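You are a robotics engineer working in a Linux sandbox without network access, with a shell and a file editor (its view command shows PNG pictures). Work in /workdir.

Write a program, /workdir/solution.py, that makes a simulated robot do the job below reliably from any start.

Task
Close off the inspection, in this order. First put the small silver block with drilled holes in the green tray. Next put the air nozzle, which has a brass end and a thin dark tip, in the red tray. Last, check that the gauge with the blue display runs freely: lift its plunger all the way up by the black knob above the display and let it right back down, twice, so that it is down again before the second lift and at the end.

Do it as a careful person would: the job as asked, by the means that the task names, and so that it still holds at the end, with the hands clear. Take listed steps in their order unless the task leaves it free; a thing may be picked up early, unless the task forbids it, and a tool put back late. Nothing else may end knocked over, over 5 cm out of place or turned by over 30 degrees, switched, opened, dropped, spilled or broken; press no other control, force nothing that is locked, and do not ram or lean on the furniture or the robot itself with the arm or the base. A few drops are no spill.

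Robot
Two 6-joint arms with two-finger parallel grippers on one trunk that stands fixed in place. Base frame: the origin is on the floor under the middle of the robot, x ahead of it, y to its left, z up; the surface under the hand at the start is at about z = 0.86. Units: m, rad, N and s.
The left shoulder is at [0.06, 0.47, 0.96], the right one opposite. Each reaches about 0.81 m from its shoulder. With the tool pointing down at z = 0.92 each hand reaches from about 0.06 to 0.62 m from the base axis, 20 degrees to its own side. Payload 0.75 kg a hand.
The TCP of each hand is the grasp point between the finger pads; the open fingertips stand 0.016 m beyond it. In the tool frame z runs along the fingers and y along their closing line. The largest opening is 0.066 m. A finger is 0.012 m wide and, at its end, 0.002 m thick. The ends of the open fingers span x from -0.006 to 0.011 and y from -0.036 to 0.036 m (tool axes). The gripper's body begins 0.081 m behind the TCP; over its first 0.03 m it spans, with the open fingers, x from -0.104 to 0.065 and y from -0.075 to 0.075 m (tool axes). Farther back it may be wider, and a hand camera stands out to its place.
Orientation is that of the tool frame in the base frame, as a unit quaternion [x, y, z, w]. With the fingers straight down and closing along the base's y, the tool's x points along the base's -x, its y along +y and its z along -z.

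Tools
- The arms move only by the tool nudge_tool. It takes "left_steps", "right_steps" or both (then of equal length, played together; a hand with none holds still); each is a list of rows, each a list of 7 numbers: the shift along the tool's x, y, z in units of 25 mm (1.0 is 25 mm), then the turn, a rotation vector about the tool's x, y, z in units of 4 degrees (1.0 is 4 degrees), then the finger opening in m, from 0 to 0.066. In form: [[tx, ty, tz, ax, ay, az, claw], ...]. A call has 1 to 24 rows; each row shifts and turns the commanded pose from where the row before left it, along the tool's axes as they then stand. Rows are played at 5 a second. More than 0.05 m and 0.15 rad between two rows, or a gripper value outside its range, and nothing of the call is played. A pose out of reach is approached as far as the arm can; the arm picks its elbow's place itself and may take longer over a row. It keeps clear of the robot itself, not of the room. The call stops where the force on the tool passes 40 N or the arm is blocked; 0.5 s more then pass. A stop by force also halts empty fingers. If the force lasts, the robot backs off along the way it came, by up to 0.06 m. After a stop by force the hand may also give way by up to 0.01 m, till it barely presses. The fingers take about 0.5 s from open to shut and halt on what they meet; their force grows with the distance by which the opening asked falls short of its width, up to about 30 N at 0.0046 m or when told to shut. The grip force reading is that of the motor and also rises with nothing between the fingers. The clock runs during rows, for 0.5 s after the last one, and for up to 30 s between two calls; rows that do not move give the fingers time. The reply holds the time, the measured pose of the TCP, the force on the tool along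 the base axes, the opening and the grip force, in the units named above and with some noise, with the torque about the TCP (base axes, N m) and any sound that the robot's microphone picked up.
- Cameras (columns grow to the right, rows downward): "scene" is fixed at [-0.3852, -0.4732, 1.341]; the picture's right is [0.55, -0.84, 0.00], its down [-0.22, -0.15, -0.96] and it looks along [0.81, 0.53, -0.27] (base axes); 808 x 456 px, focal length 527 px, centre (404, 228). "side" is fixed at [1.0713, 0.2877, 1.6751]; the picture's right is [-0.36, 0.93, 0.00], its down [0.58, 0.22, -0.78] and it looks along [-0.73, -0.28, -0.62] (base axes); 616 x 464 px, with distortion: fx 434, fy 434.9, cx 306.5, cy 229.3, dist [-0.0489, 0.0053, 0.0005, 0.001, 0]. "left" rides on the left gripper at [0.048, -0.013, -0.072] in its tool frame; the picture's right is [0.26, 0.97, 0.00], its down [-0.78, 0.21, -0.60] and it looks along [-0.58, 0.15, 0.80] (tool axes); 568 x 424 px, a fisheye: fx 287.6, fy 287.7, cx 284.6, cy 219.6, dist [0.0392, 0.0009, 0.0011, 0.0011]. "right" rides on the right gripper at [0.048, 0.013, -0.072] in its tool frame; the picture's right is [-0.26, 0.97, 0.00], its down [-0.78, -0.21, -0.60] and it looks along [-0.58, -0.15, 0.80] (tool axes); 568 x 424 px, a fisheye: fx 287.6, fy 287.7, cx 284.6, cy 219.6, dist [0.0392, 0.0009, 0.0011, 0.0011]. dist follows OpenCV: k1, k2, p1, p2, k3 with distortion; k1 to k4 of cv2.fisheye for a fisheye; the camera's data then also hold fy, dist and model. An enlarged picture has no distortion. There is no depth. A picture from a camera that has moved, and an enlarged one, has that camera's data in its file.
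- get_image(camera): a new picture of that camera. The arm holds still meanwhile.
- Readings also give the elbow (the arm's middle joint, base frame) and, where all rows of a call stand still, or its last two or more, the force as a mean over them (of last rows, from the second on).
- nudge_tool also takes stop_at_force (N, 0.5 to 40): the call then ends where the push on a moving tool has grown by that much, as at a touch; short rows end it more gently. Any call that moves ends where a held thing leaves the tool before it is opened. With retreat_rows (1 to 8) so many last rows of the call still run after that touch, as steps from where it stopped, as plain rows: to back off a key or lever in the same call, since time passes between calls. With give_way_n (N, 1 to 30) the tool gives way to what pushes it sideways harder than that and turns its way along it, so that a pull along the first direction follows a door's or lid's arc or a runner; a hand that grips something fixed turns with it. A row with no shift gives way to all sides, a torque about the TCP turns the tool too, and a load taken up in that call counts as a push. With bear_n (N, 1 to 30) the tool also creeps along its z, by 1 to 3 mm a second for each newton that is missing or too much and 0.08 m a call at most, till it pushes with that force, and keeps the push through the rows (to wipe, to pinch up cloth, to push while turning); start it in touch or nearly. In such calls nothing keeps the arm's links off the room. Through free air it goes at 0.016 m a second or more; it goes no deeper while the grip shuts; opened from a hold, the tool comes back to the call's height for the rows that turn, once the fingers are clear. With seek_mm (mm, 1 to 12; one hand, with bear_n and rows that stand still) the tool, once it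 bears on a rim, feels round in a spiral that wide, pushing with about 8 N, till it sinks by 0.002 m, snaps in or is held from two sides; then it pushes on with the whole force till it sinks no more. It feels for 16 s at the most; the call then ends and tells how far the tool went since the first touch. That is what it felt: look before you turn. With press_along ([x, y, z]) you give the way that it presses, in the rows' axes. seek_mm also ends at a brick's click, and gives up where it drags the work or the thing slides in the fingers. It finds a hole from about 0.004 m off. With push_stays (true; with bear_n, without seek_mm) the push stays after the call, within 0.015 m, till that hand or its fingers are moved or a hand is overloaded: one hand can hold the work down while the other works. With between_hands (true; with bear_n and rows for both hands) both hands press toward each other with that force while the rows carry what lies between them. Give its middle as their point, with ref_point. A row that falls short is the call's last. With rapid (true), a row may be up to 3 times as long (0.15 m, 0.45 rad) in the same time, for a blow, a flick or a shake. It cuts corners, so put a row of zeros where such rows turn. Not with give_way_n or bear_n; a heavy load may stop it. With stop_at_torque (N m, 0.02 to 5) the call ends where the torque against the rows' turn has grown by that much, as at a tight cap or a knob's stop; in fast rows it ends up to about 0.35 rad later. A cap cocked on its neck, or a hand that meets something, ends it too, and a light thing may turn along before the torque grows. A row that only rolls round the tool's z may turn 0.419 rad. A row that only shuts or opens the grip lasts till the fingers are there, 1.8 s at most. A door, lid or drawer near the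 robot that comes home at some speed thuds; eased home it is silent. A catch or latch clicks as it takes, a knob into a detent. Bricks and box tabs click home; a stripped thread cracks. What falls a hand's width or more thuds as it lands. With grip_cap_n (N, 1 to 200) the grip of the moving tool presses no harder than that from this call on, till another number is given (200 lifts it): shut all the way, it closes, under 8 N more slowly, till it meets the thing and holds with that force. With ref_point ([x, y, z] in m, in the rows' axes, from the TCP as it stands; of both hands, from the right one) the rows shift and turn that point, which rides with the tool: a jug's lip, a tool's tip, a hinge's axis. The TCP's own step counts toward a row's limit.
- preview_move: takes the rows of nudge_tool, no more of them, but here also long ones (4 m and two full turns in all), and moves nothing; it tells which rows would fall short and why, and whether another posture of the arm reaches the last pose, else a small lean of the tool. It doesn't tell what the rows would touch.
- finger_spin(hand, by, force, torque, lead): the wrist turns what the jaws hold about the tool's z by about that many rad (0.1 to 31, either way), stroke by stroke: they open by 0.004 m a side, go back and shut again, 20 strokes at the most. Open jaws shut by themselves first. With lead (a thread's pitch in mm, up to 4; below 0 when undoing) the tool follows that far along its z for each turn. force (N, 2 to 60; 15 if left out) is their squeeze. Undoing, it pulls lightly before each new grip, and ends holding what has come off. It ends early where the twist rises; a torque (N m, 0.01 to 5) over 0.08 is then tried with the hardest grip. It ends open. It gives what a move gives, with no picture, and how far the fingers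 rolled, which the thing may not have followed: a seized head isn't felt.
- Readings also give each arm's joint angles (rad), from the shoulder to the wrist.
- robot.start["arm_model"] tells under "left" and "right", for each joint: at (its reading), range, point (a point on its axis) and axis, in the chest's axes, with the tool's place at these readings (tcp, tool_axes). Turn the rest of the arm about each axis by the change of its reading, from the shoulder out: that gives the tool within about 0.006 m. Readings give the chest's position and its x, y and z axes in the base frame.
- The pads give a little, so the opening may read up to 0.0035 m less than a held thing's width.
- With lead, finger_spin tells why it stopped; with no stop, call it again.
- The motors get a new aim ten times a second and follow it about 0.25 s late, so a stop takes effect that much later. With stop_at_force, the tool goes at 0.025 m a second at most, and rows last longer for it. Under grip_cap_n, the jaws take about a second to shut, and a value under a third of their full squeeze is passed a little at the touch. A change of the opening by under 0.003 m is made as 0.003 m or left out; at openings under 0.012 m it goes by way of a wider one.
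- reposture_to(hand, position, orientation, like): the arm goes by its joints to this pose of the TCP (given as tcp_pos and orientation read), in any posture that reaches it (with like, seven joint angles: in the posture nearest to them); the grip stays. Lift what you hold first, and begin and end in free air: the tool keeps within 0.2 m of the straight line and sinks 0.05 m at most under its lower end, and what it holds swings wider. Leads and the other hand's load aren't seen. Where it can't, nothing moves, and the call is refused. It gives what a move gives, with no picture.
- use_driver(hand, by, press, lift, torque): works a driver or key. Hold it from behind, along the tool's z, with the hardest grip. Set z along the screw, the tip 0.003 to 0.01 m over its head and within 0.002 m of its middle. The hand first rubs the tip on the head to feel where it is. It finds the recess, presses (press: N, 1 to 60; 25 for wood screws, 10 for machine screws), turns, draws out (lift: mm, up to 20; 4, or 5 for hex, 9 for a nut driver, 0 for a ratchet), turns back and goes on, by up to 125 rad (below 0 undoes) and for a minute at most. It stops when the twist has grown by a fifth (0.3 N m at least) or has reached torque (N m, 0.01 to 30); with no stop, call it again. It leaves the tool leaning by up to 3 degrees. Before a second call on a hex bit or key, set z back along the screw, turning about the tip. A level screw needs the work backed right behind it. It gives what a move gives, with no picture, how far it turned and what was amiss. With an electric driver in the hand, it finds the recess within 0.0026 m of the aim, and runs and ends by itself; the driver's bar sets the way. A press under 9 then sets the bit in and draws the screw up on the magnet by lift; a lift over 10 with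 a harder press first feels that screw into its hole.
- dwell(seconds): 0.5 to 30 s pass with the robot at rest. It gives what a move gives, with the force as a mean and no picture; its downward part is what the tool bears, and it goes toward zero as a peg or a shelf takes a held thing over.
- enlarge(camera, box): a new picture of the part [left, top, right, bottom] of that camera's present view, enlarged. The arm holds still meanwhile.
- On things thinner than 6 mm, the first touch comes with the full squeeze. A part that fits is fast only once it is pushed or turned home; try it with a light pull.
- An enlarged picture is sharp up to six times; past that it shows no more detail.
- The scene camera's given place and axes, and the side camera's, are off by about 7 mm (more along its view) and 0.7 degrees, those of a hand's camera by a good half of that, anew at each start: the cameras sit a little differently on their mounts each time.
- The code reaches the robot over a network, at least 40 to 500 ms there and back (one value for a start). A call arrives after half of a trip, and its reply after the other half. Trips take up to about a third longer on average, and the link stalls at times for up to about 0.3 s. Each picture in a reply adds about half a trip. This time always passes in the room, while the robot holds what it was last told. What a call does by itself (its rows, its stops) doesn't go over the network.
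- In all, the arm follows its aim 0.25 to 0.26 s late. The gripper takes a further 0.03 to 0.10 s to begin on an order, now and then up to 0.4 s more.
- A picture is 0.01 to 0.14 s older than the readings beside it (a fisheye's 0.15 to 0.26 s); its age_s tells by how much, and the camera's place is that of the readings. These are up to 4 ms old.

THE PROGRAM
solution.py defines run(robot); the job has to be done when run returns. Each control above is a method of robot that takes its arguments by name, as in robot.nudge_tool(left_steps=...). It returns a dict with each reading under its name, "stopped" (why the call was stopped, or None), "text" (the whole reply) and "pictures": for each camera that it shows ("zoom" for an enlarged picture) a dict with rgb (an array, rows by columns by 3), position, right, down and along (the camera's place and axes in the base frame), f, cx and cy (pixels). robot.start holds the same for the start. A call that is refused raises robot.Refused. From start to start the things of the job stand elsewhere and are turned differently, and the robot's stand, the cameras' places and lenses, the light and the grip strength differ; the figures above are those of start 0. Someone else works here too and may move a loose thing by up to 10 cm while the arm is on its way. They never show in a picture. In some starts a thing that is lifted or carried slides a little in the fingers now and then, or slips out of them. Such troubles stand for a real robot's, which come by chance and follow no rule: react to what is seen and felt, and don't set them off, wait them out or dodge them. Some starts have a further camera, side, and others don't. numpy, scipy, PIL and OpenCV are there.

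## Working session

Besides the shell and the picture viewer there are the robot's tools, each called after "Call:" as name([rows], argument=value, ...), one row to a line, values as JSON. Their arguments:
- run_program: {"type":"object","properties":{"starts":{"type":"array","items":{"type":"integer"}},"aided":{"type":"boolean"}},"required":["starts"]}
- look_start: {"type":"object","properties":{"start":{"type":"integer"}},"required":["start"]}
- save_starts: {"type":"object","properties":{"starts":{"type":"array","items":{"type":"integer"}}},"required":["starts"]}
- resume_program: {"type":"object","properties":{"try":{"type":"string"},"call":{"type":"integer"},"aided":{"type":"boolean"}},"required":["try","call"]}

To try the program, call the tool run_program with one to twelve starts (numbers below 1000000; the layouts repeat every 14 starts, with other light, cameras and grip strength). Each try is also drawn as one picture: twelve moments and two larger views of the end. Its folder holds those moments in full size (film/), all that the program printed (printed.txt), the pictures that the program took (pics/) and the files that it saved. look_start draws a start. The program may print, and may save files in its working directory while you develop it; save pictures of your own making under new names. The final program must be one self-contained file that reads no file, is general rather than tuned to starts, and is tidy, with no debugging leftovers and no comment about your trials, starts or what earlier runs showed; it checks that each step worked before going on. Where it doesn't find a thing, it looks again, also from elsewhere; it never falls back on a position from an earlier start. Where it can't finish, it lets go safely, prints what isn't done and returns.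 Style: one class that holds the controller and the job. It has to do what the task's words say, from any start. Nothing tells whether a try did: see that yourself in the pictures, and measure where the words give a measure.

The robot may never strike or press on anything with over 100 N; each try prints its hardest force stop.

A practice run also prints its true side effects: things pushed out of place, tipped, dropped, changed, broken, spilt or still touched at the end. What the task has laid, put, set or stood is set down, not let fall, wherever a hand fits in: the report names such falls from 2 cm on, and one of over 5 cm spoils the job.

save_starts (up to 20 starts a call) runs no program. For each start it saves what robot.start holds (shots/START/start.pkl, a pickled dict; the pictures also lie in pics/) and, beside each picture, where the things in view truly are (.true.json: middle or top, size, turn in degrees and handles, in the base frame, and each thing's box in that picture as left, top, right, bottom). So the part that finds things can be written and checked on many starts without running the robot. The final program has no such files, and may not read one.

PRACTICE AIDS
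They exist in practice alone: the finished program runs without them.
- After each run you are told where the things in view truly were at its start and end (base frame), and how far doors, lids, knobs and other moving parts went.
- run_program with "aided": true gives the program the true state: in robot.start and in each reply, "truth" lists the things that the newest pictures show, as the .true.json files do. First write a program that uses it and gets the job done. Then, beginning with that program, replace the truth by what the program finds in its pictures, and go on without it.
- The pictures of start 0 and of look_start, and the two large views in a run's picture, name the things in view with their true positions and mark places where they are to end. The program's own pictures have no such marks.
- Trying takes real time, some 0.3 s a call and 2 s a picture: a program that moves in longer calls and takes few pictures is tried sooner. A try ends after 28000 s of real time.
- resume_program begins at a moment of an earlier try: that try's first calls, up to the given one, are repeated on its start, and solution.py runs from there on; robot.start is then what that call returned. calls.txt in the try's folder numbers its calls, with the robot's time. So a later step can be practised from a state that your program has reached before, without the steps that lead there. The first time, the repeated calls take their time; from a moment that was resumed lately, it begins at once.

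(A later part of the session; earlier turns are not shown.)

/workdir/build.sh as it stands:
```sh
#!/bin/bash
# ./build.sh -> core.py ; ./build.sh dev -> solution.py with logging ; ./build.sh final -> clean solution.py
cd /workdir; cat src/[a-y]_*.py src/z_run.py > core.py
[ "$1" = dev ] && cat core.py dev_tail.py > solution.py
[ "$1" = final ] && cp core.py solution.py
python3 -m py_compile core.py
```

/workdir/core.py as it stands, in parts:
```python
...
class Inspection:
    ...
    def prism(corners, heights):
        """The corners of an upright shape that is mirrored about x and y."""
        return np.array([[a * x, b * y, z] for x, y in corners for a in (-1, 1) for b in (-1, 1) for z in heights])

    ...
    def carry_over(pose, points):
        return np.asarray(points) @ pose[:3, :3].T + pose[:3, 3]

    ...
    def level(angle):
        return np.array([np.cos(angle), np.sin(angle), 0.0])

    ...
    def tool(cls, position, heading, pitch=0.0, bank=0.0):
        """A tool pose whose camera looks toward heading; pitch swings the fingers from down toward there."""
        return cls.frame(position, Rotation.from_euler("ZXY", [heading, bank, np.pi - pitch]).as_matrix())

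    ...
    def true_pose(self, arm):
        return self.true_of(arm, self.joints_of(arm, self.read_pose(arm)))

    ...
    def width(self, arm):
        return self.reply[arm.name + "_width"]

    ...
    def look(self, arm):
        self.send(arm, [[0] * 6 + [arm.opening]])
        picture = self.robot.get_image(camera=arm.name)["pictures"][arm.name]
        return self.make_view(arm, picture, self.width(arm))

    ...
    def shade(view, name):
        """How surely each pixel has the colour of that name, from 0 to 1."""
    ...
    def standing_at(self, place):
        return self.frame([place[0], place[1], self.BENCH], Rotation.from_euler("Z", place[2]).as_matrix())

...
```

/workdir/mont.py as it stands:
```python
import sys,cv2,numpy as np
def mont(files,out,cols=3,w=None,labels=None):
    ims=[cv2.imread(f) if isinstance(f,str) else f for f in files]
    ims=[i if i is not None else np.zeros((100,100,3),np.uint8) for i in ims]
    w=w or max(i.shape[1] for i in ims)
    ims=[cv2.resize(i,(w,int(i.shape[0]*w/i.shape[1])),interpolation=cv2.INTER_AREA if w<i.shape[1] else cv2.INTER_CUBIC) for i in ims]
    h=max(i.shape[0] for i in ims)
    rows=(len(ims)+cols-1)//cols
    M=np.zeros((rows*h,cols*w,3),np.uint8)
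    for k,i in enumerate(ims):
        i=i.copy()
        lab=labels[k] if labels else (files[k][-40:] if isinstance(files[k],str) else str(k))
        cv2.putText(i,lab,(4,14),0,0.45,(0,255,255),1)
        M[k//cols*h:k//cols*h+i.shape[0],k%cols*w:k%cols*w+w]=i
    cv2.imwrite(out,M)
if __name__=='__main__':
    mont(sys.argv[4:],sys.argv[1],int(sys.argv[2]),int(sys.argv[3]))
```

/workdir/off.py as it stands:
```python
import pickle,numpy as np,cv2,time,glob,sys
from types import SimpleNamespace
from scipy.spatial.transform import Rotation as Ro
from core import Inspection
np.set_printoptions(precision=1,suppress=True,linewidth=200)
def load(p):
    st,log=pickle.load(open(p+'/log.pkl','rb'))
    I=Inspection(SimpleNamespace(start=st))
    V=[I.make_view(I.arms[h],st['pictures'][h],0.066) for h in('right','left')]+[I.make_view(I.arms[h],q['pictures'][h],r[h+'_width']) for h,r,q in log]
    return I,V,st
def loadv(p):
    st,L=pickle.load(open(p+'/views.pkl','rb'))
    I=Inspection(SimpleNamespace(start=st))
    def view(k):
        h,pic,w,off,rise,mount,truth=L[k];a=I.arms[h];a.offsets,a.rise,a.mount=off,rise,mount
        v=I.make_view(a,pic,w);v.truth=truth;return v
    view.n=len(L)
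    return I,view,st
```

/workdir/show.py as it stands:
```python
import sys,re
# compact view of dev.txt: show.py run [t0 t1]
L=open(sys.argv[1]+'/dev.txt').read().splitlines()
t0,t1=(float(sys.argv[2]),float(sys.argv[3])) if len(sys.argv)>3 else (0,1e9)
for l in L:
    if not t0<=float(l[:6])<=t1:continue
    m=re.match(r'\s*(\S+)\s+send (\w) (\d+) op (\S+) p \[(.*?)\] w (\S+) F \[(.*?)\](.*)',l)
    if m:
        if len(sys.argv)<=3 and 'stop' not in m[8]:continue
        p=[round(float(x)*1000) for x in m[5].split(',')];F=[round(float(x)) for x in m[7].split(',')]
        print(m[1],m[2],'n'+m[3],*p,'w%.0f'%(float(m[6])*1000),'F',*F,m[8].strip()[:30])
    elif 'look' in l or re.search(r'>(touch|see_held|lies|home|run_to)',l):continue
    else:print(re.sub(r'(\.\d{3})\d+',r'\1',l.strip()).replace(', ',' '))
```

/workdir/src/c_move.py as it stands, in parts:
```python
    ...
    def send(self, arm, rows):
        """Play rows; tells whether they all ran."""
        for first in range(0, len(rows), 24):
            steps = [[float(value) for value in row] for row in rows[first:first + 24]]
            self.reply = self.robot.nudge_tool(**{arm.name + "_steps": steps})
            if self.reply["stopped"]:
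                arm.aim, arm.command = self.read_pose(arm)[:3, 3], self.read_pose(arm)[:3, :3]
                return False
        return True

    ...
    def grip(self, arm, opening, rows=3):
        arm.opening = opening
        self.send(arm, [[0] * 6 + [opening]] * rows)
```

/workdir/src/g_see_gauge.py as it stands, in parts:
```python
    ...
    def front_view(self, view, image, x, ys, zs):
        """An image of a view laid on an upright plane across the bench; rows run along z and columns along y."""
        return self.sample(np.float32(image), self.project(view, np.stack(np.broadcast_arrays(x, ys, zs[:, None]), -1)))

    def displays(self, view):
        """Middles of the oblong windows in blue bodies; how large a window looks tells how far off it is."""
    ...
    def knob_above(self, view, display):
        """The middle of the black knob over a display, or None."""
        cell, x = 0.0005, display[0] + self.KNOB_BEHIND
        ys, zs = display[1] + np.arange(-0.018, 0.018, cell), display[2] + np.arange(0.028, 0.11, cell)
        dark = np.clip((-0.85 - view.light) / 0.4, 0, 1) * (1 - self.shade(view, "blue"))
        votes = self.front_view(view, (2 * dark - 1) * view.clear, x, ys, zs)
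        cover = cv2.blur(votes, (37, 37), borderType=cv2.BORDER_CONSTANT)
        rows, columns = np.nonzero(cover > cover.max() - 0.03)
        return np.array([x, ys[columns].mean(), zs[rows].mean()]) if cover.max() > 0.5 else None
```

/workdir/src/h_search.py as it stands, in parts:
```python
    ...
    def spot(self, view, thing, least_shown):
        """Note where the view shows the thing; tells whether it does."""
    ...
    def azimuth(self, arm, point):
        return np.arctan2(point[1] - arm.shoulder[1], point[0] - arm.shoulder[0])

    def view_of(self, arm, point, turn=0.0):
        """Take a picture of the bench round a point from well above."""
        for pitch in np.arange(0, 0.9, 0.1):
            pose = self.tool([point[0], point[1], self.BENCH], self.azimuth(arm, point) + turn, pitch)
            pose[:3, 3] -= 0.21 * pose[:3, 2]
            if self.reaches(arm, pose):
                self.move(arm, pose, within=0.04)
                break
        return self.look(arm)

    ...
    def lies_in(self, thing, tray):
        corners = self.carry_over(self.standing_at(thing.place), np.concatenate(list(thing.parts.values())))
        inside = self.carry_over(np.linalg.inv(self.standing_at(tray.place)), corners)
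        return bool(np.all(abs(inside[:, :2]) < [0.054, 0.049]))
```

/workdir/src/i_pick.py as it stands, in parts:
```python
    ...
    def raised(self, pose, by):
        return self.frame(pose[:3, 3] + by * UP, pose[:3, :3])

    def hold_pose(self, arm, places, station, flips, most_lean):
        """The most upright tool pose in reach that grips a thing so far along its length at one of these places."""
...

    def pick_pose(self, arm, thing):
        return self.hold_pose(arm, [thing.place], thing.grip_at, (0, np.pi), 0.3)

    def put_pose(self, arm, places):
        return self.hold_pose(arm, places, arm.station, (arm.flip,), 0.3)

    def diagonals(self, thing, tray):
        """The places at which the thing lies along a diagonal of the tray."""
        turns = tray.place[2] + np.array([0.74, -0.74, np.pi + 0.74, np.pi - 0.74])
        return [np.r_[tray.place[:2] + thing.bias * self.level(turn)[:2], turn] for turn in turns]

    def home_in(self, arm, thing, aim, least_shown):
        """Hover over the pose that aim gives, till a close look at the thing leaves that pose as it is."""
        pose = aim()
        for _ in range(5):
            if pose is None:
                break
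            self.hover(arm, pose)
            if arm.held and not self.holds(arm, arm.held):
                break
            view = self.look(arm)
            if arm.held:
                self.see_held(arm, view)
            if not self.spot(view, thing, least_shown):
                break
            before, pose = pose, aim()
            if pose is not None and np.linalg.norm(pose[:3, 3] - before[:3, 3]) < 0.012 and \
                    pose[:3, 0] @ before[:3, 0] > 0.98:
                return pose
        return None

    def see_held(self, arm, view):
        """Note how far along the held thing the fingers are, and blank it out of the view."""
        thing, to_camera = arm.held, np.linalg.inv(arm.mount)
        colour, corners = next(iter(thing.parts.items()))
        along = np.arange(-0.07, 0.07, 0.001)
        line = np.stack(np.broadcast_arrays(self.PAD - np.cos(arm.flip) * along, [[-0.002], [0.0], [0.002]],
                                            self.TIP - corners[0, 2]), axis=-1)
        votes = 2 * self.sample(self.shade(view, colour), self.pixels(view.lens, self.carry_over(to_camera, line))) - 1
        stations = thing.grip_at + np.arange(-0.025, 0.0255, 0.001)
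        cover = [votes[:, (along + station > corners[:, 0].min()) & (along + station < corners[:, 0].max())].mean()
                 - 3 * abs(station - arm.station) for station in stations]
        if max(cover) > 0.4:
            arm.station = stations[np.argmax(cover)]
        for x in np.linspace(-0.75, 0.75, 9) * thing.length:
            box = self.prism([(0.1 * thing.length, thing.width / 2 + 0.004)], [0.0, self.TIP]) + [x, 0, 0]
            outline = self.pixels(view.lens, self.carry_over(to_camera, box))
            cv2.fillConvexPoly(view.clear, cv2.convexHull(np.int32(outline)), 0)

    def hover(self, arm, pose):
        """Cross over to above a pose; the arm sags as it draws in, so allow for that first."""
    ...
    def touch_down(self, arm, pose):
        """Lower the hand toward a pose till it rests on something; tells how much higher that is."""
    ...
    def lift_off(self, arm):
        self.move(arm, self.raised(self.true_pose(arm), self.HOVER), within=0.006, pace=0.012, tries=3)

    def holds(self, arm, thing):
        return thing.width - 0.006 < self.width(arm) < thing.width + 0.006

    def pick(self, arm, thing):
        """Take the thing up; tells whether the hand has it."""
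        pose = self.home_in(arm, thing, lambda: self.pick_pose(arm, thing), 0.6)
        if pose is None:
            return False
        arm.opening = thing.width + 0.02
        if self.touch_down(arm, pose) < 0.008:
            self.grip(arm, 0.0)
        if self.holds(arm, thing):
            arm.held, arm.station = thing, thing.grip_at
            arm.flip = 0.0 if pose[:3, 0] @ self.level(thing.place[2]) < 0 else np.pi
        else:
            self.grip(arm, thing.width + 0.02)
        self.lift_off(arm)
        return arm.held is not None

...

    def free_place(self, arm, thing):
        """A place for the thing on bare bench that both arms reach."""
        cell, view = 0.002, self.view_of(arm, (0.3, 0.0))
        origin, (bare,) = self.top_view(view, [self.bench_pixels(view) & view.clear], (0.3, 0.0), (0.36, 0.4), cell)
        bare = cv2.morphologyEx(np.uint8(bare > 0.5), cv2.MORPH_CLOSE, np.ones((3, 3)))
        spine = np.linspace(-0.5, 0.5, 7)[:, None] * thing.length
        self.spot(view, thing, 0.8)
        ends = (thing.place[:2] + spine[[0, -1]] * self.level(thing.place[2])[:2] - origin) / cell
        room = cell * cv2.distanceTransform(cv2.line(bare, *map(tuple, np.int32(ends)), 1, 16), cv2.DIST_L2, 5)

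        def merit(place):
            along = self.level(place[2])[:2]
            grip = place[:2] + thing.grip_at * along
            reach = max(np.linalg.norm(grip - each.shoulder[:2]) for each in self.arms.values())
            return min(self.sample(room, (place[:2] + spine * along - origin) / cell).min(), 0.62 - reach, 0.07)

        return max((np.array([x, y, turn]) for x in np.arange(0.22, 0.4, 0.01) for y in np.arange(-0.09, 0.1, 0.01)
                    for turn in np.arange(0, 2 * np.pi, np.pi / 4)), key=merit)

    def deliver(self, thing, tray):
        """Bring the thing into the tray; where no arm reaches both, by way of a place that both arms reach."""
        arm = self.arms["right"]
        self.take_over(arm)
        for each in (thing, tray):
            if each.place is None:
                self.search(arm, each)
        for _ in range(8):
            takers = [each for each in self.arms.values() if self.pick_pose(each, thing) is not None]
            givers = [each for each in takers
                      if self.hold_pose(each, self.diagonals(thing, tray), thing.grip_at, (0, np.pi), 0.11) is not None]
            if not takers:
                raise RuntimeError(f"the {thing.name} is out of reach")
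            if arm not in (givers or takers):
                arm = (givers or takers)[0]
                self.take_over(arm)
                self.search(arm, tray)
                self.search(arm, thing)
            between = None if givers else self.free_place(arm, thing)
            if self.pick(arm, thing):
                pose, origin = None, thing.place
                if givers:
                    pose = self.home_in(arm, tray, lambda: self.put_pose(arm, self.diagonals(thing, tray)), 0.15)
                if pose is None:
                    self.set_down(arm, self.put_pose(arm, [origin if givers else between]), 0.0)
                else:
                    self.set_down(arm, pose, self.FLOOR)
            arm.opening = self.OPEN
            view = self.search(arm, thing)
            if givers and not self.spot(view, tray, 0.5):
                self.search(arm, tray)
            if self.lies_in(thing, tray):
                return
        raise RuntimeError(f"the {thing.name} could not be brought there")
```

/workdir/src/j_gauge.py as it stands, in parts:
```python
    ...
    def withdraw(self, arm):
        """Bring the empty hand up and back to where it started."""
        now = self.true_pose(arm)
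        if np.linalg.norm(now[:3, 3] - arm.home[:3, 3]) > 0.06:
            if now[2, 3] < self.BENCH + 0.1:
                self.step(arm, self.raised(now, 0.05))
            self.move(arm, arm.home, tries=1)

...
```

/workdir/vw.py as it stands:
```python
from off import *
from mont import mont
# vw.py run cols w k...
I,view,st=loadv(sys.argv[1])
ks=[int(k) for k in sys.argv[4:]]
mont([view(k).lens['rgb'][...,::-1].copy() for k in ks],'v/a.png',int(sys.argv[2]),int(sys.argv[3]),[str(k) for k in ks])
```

View /workdir/v/a.png

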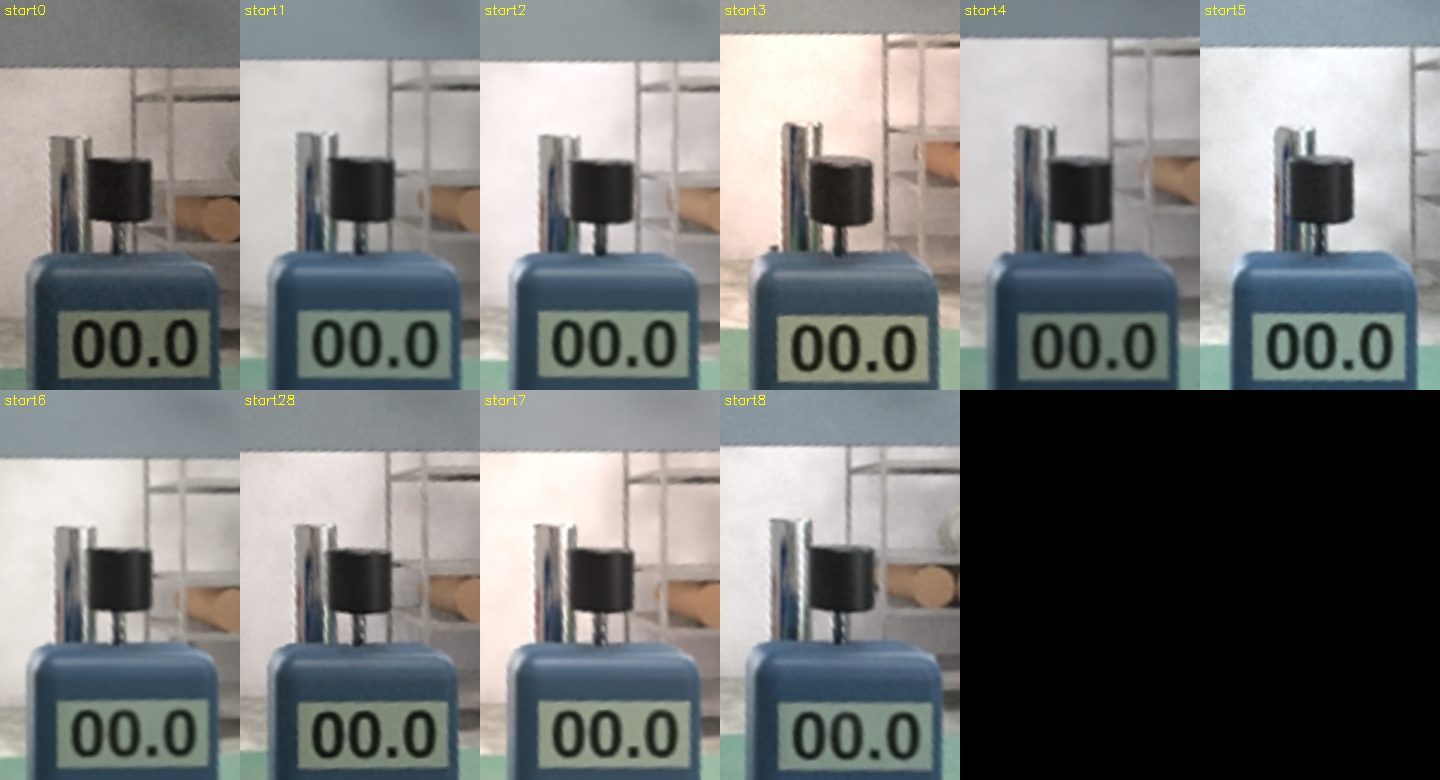

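```bash
cd /workdir && python3 - <<'EOF'
p='src/g_see_gauge.py';s=open(p).read()
old=s[s.index('        dark = np.clip((-0.85'):s.index('        cover = cv2.blur(votes')]
new='''        light, blue, clear = (self.front_view(view, image, x, ys, zs)
                              for image in (view.light, self.shade(view, "blue"), view.clear))
        darkest = min(np.percentile(light[clear > 0.5], 8), -0.9) if clear.max() > 0.5 else -0.9
        votes = (2 * np.clip((0.5 * darkest - light) / 0.25, 0, 1) * (1 - blue) - 1) * clear
'''
s=s.replace(old,new)
open(p,'w').write(s)
EOF
./build.sh
cat > t11.py <<'EOF'
from off import *
for run in sorted(glob.glob(sys.argv[1])):
    I,view,st=loadv(run)
    L=open(run+'/dev.txt').read().splitlines()
    ks=[int(L[i-1].split()[-1]) for i,l in enumerate(L) if l[6:].startswith('  gauge') and 'look' in L[i-1]]
    out=[]
    for k in ks:
        v=view(k)
        for d in I.displays(v):
            bl=cv2.blur;rec=[]
            def f(*a,**kw):
                r=bl(*a,**kw);rec.append(r.max());return r
            cv2.blur=f
            k_=I.knob_above(v,d);cv2.blur=bl
            out.append('%.2f:'%rec[-1]+('None' if k_ is None else '%.1f,%.1f'%tuple((k_-d)[1:]*1000)))
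    print(run[5:],*out)
EOF
python3 t11.py 'runs/00[6-9]*'
```

```text
006_start0 1.00:-0.4,46.0 1.00:-0.3,46.2 1.00:-0.2,46.0 1.00:-0.4,46.0
007_start1 1.00:0.4,45.9 1.00:0.3,45.8 0.99:0.5,46.1 1.00:0.3,46.5
007_start2 0.98:0.5,45.3 1.00:0.5,45.6 1.00:0.4,45.9 1.00:0.4,45.9
007_start3 0.98:0.1,44.6 1.00:-0.0,45.2 0.99:0.0,45.0 0.99:0.3,45.0 0.99:-0.1,44.9 1.00:0.2,45.0
007_start4 0.98:0.0,45.2 1.00:0.0,45.5 0.99:-0.2,45.4 0.99:-0.1,45.4
007_start5 0.99:0.1,45.5 1.00:0.2,46.0 1.00:0.1,46.0
007_start6 1.00:-0.1,46.0 1.00:-0.3,46.0 1.00:-0.2,46.2 1.00:-0.2,46.0 1.00:-0.3,46.0 1.00:-0.2,45.8
008_start28 0.98:-0.2,45.4 1.00:-0.2,45.7 0.99:-0.2,46.0 0.99:-0.2,45.5 0.98:-0.3,45.5 0.97:-0.3,45.4 0.97:-0.1,45.5
008_start7 0.98:0.3,45.6 1.00:0.3,45.8 1.00:0.1,46.0 0.99:0.0,45.9 1.00:0.2,45.6
008_start8 0.95:0.3,46.0 0.94:0.4,45.7 0.92:0.2,46.1 0.95:0.5,45.7 0.93:0.5,45.8 0.96:0.4,45.8
008_start9
```

```bash
cd /workdir; python3 show.py runs/008_start28 | cut -c1-150 | head -30; python3 vw.py runs/008_start28 3 500 4 5 6 7 8 9
```

```text
0.0 >deliver block green tray
16.4 calib right True [-0.0 -0.4 -0.6 -3.2 -1.9 -4.5] rise 0.004 mount [0.001 0.000 -0.002]
16.4  spot -1 block True [0.303 -0.233 1.768]
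16.4  spot -1 nozzle True [0.345 -0.126 1.594]
16.4  spot 0 block True [0.304 -0.233 4.906]
16.4  spot 0 nozzle True [0.347 -0.129 1.578]
16.4  spot 0 green tray True [0.426 -0.277 3.08]
16.4  spot 1 block True [0.304 -0.232 4.922]
16.4  spot 1 nozzle True [0.346 -0.130 1.594]
16.4  spot 2 nozzle True [0.346 -0.128 1.57]
16.4  spot 2 green tray True [0.425 -0.277 3.072]
16.4  spot 3 block True [0.304 -0.233 4.914]
16.4  spot 3 nozzle True [0.346 -0.127 1.586]
16.4  spot 4 block True [0.304 -0.232 4.922]
16.4  spot 4 nozzle True [0.346 -0.130 1.578]
16.4  spot 4 green tray True [0.424 -0.277 3.072]
16.4 >pick right block
23.2  spot 5 block False [0.304 -0.232 4.922] truth [0.235 -0.292 0.866] 1.76 0
23.2 <home_in None
23.2 <pick False
23.2 >search right block
28.0  spot 6 block False [0.304 -0.232 4.922] truth [0.235 -0.292 0.866] 1.76 0
29.7  spot 7 block False [0.304 -0.232 4.922] truth [0.235 -0.292 0.866] 1.76 0
32.2  spot 8 block False [0.304 -0.232 4.922] truth [0.235 -0.292 0.866] 1.76 0
35.5  spot 9 block True [0.240 -0.298 1.744] truth [0.235 -0.292 0.866] 1.76 0
35.5 <search
35.5  spot 9 green tray False [0.424 -0.277 3.072] truth [0.419 -0.267 0.875] 3.11 0
35.5 >search right green tray
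38.4  spot 10 green tray True [0.425 -0.277 -0.064] truth [0.419 -0.267 0.875] 3.11 0
38.4 <search
```

View /workdir/v/a.png

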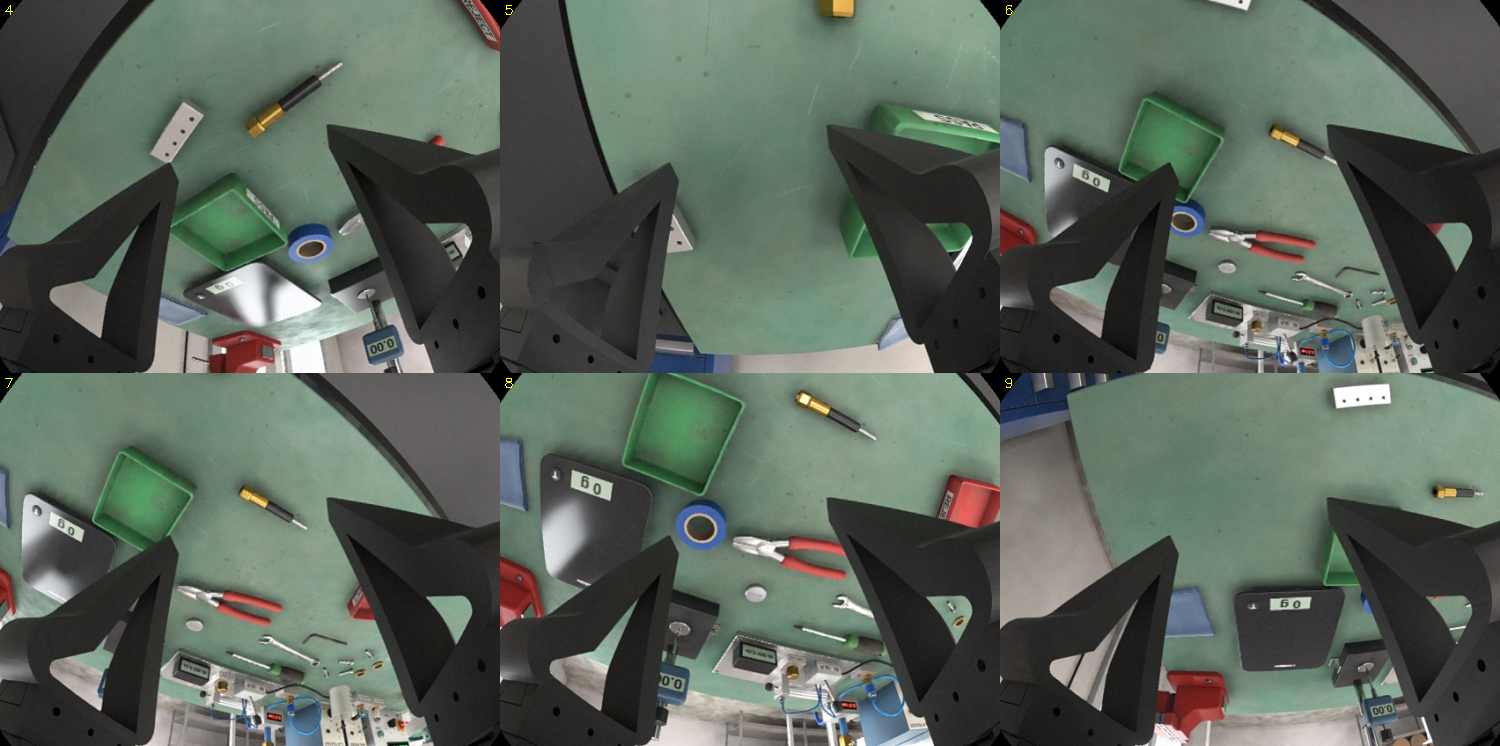

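```bash
cd /workdir && python3 show.py runs/008_start9 20 122 | cut -c1-130 | grep -v spot | head -120
```

```text
20.8 r n1 298 -150 1006 w66 F -7 -11 -4 lag1
20.8 calib right True [0.0 0.0 -0.8 0.8 -0.9 -0.0] rise 0.003 mount [-0.001 -0.001 0.005]
20.8 >pick right block
25.5 r n1 296 -147 1018 w66 F -7 -11 -6 lag4
28.8 r n12 298 -169 929 w66 F 1 2 7 lag-3
29.9 r n1 299 -169 928 w66 F -1 1 6 lag-3
29.9 <home_in [0.298 -0.170 0.876]
31.7 r n2 298 -171 920 w42 F 1 2 5 lag-3
33.0 r n2 298 -171 911 w42 F 1 2 7 lag-4
34.5 r n2 299 -170 902 w42 F 0 1 8 lag-3
35.9 r n2 299 -171 893 w42 F 0 1 7 lag-4
37.1 r n2 299 -171 884 w42 F 2 2 6 lag-4
38.2 r n1 299 -171 881 w42 F 1 2 6 lag-4
39.3 r n1 298 -171 877 w42 F -3 -4 4 lag-3
40.3 r n1 298 -171 877 w42 F -2 1 11 lag-6
41.4 r n1 298 -171 877 w42 F -6 -6 0 lag-1
41.4 <touch_down 0.001
43.0 r n3 298 -172 877 w21 F -2 -2 3 lag-1
44.7 r n4 295 -176 906 w21 F 0 1 -10 lag16
46.0 r n2 299 -172 923 w21 F 0 1 -9 lag16
46.0 <pick True
47.0 r n1 299 -171 923 w21 F 1 0 -9 lag15
49.1 r n6 352 -333 931 w21 F 14 7 -1 lag6
50.1 r n1 353 -337 925 w21 F 10 4 1 lag3
51.2 r n1 353 -338 925 w21 F 9 5 2 lag3
51.2 <see_held None -0.001 0.0 [0.353 -0.337 0.924] {'name': 'drilled aluminium block' 'centre': [0.354 -0.34 0.915] 'size': [0.06
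51.2 <home_in [0.352 -0.337 0.876]
51.2 >set_down right
52.9 r n1 353 -339 924 w21 F 6 2 3 lag1
54.2 r n2 354 -337 920 w21 F 1 0 6 lag-4
55.5 r n2 351 -337 911 w21 F 0 1 6 lag-4
56.8 r n2 353 -337 902 w21 F 2 2 7 lag-4
58.0 r n2 353 -337 894 w21 F 0 1 7 lag-4
59.4 r n2 352 -339 884 w21 F -1 -1 4 lag-3
60.5 r n1 353 -337 882 w21 F 2 1 6 lag-4
61.6 r n1 352 -337 881 w21 F -2 -1 11 lag-6
62.7 r n1 351 -338 880 w21 F -2 0 0 lag-1
62.7 <touch_down 0.000
64.7 r n3 351 -338 881 w32 F 0 0 0 lag-1
66.4 r n4 348 -339 916 w32 F 2 0 -9 lag10
67.5 r n1 351 -338 926 w32 F 3 -1 -9 lag10
67.5 <set_down None
67.5 >search right block
69.5 r n6 355 -337 1068 w66 F 2 0 -7 lag12
70.5 r n1 355 -337 1069 w66 F 1 1 -8 lag11
70.5 <search
70.5 <lies_in True
70.5 <deliver None
70.5 >deliver nozzle red tray
70.5 >free_place right nozzle
74.2 r n11 289 -20 1076 w66 F -10 -21 -12 lag3
75.3 r n1 290 -20 1076 w66 F -10 -22 -11 lag3
75.3 <free_place [0.33 -0.05 5.497]
75.3 >pick right nozzle
77.0 r n1 290 -19 1092 w66 F -11 -24 -13 lag4
79.4 r n8 394 -147 928 w66 F 2 4 4 lag-2
80.5 r n1 394 -147 927 w66 F 2 3 4 lag-1
80.5 <home_in [0.395 -0.149 0.876]
82.3 r n2 394 -149 921 w34 F 2 2 7 lag-4
83.6 r n2 396 -150 911 w34 F 1 3 6 lag-3
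84.8 r n2 396 -150 903 w34 F 2 2 7 lag-4
86.1 r n2 395 -151 894 w34 F 2 2 7 lag-4
87.4 r n2 396 -150 886 w34 F 2 2 6 lag-4
88.8 r n2 396 -149 879 w34 F 3 2 6 lag-3
90.0 r n1 394 -149 877 w34 F 1 3 5 lag-3
91.0 r n1 395 -149 876 w34 F 3 3 13 lag-6
92.1 r n1 394 -149 876 w34 F -5 -3 3 lag-1
92.1 <touch_down 0.000
93.7 r n3 393 -150 876 w13 F -12 -11 0 lag-1
95.4 r n4 392 -152 901 w13 F 0 1 -9 lag21
96.7 r n2 395 -150 922 w13 F 4 4 -7 lag21
96.7 <pick True
96.7 >set_down right
97.7 r n1 396 -149 924 w13 F 14 14 -1 lag17
101.0 r n12 314 -35 935 w13 F -6 -13 0 lag3
102.1 r n1 313 -32 922 w13 F -10 -19 -4 lag3
103.4 r n2 313 -31 917 w13 F 1 4 6 lag-1
104.6 r n2 313 -32 908 w13 F 2 2 5 lag-1
105.9 r n2 313 -34 899 w13 F -4 -7 1 lag-0
107.1 r n2 313 -33 891 w13 F 1 4 6 lag-1
108.3 r n2 313 -32 882 w13 F 2 2 6 lag-1
109.5 r n1 313 -33 878 w13 F 1 4 5 lag-1
110.5 r n1 313 -33 878 w13 F 2 5 9 lag-3
111.6 r n1 313 -34 878 w13 F -6 -9 0 lag2
111.6 <touch_down 0.001
114.1 r n3 312 -34 878 w24 F -2 -2 0 lag2
115.8 r n4 311 -38 900 w24 F 0 1 -9 lag26
117.2 r n3 314 -32 925 w24 F 1 2 -8 lag25
117.2 <set_down None
117.2 >search right nozzle
120.2 r n11 307 -44 1072 w66 F 2 2 -6 lag22
121.3 r n1 307 -44 1073 w66 F 4 6 -4 lag21
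121.3 <search
121.3 <lies_in False
```

```bash
cd /workdir && python3 - <<'EOF'
def sub(p,a,b):
    s=open(p).read(); assert a in s,(p,a); open(p,'w').write(s.replace(a,b))
sub('src/h_search.py','''            pose = self.tool([point[0], point[1], self.BENCH], self.azimuth(arm, point) + turn, pitch)
            pose[:3, 3] -= 0.21 * pose[:3, 2]
''','''            pose = self.tool([point[0], point[1], self.BENCH], self.azimuth(arm, point) + turn, pitch)
            pose[:3, 3] += pose[:3, :3] @ [0.045, 0, -0.21]
''')
sub('src/h_search.py','''        corners = self.carry_over(self.standing_at(thing.place), np.concatenate(list(thing.parts.values())))
''','''        outline = np.concatenate([*thing.parts.values(), self.prism([(thing.length / 2, 0)], [0])])
        corners = self.carry_over(self.standing_at(thing.place), outline)
''')
sub('src/c_move.py','''        """Play rows; tells whether they all ran."""
''','''        """Play rows; tells whether they all ran. Of a thing that slips out of the fingers, note where."""
''')
sub('src/c_move.py','''            if self.reply["stopped"]:
''','''            if arm.held and not self.holds(arm, arm.held):
                self.part_with(arm)
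            if self.reply["stopped"]:
''')
s=open('src/i_pick.py').read()
a=s.index('    def home_in');b=s.index('    def see_held')
s=s[:a]+'''    def home_in(self, arm, thing, aim, least_shown):
        """Hover over the pose that aim gives, till a close look at the thing leaves that pose as it is."""
        pose, load = aim(), arm.held
        for _ in range(5):
            if pose is None or arm.held is not load:
                break
            self.hover(arm, pose)
            view = self.look(arm)
            if arm.held:
                self.see_held(arm, view)
            if not self.spot(view, thing, least_shown):
                break
            before, pose = pose, aim()
            if pose is not None and np.linalg.norm(pose[:3, 3] - before[:3, 3]) < 0.012 and \\
                    pose[:3, 0] @ before[:3, 0] > 0.98:
                return pose
        return None

'''+s[b:]
a=s.index('    def pick(self');b=s.index('    def free_place')
s=s[:a]+'''    def part_with(self, arm):
        arm.held.place, arm.held = np.r_[self.true_pose(arm)[:2, 3], arm.held.place[2]], None

    def pick(self, arm, thing):
        """Take the thing up; where a finger lands on something beside it, grip elsewhere along it."""
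        for offset, slack in ((0.0, 0.02), (0.016, 0.012), (-0.014, 0.012)):
            station = thing.grip_at + offset
            pose = self.home_in(arm, thing, lambda: self.pick_pose(arm, thing, station), 0.6)
            if pose is None:
                return
            arm.opening = thing.width + slack
            landed = self.touch_down(arm, pose) < 0.008
            if landed:
                self.grip(arm, 0.0)
            if landed and self.holds(arm, thing):
                arm.held, arm.station = thing, station
                arm.flip = 0.0 if pose[:3, 0] @ self.level(thing.place[2]) < 0 else np.pi
                self.lift_off(arm)
                return
            self.grip(arm, thing.width + slack)
            self.lift_off(arm)
            arm.opening = self.OPEN

    def set_down(self, arm, pose, most_gap):
        """Lower what the hand holds toward a pose, and let it go if it comes to rest that close to it."""
        if arm.held and pose is not None:
            self.hover(arm, pose)
        if arm.held and pose is not None:
            if self.touch_down(arm, pose) < most_gap and arm.held:
                opening = self.width(arm) + 0.011
                self.part_with(arm)
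                self.grip(arm, opening)
            self.lift_off(arm)

    def put_in(self, arm, tray):
        for _ in range(3):
            if arm.held:
                thing = arm.held
                pose = self.home_in(arm, tray, lambda: self.put_pose(arm, self.diagonals(thing, tray)), 0.15)
                if pose is None:
                    return
                self.set_down(arm, self.raised(pose, self.FLOOR), 0.012)

    def rid_hand(self, arm):
        """Set what the hand still holds down right where it is."""
        if arm.held:
            now = self.true_pose(arm)
            self.set_down(arm, self.raised(now, self.BENCH + self.TIP - now[2, 3]), np.inf)

'''+s[b:]
s=s.replace('''    def pick_pose(self, arm, thing):
        return self.hold_pose(arm, [thing.place], thing.grip_at, (0, np.pi), 0.3)
''','''    def pick_pose(self, arm, thing, station):
        return self.hold_pose(arm, [thing.place], station, (0, np.pi), 0.3)
''')
s=s.replace("if self.pick_pose(each, thing) is not None]","if self.pick_pose(each, thing, thing.grip_at) is not None]")
a=s.index('            if self.pick(arm, thing):');b=s.index('            arm.opening = self.OPEN\n            view = self.search')
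s=s[:a]+'''            self.pick(arm, thing)
            origin = thing.place
            if givers:
                self.put_in(arm, tray)
            for place in [origin] if givers else [between, origin]:
                self.set_down(arm, self.put_pose(arm, [place]), 0.012)
            self.rid_hand(arm)
'''+s[b:]
open('src/i_pick.py','w').write(s)
sub('src/j_gauge.py','''        """Bring the empty hand up and back to where it started."""
''','''        """Bring the hand, empty, up and back to where it started."""
        self.rid_hand(arm)
''')
EOF
./build.sh dev; sed -n '/def deliver/,$p' src/i_pick.py
```

```text
    def deliver(self, thing, tray):
        """Bring the thing into the tray; where no arm reaches both, by way of a place that both arms reach."""
        arm = self.arms["right"]
        self.take_over(arm)
        for each in (thing, tray):
            if each.place is None:
                self.search(arm, each)
        for _ in range(8):
            takers = [each for each in self.arms.values() if self.pick_pose(each, thing, thing.grip_at) is not None]
            givers = [each for each in takers
                      if self.hold_pose(each, self.diagonals(thing, tray), thing.grip_at, (0, np.pi), 0.11) is not None]
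            if not takers:
                raise RuntimeError(f"the {thing.name} is out of reach")
            if arm not in (givers or takers):
                arm = (givers or takers)[0]
                self.take_over(arm)
                self.search(arm, tray)
                self.search(arm, thing)
            between = None if givers else self.free_place(arm, thing)
            self.pick(arm, thing)
            origin = thing.place
            if givers:
                self.put_in(arm, tray)
            for place in [origin] if givers else [between, origin]:
                self.set_down(arm, self.put_pose(arm, [place]), 0.012)
            self.rid_hand(arm)
            arm.opening = self.OPEN
            view = self.search(arm, thing)
            if givers and not self.spot(view, tray, 0.5):
                self.search(arm, tray)
            if self.lies_in(thing, tray):
                return
        raise RuntimeError(f"the {thing.name} could not be brought there")
```

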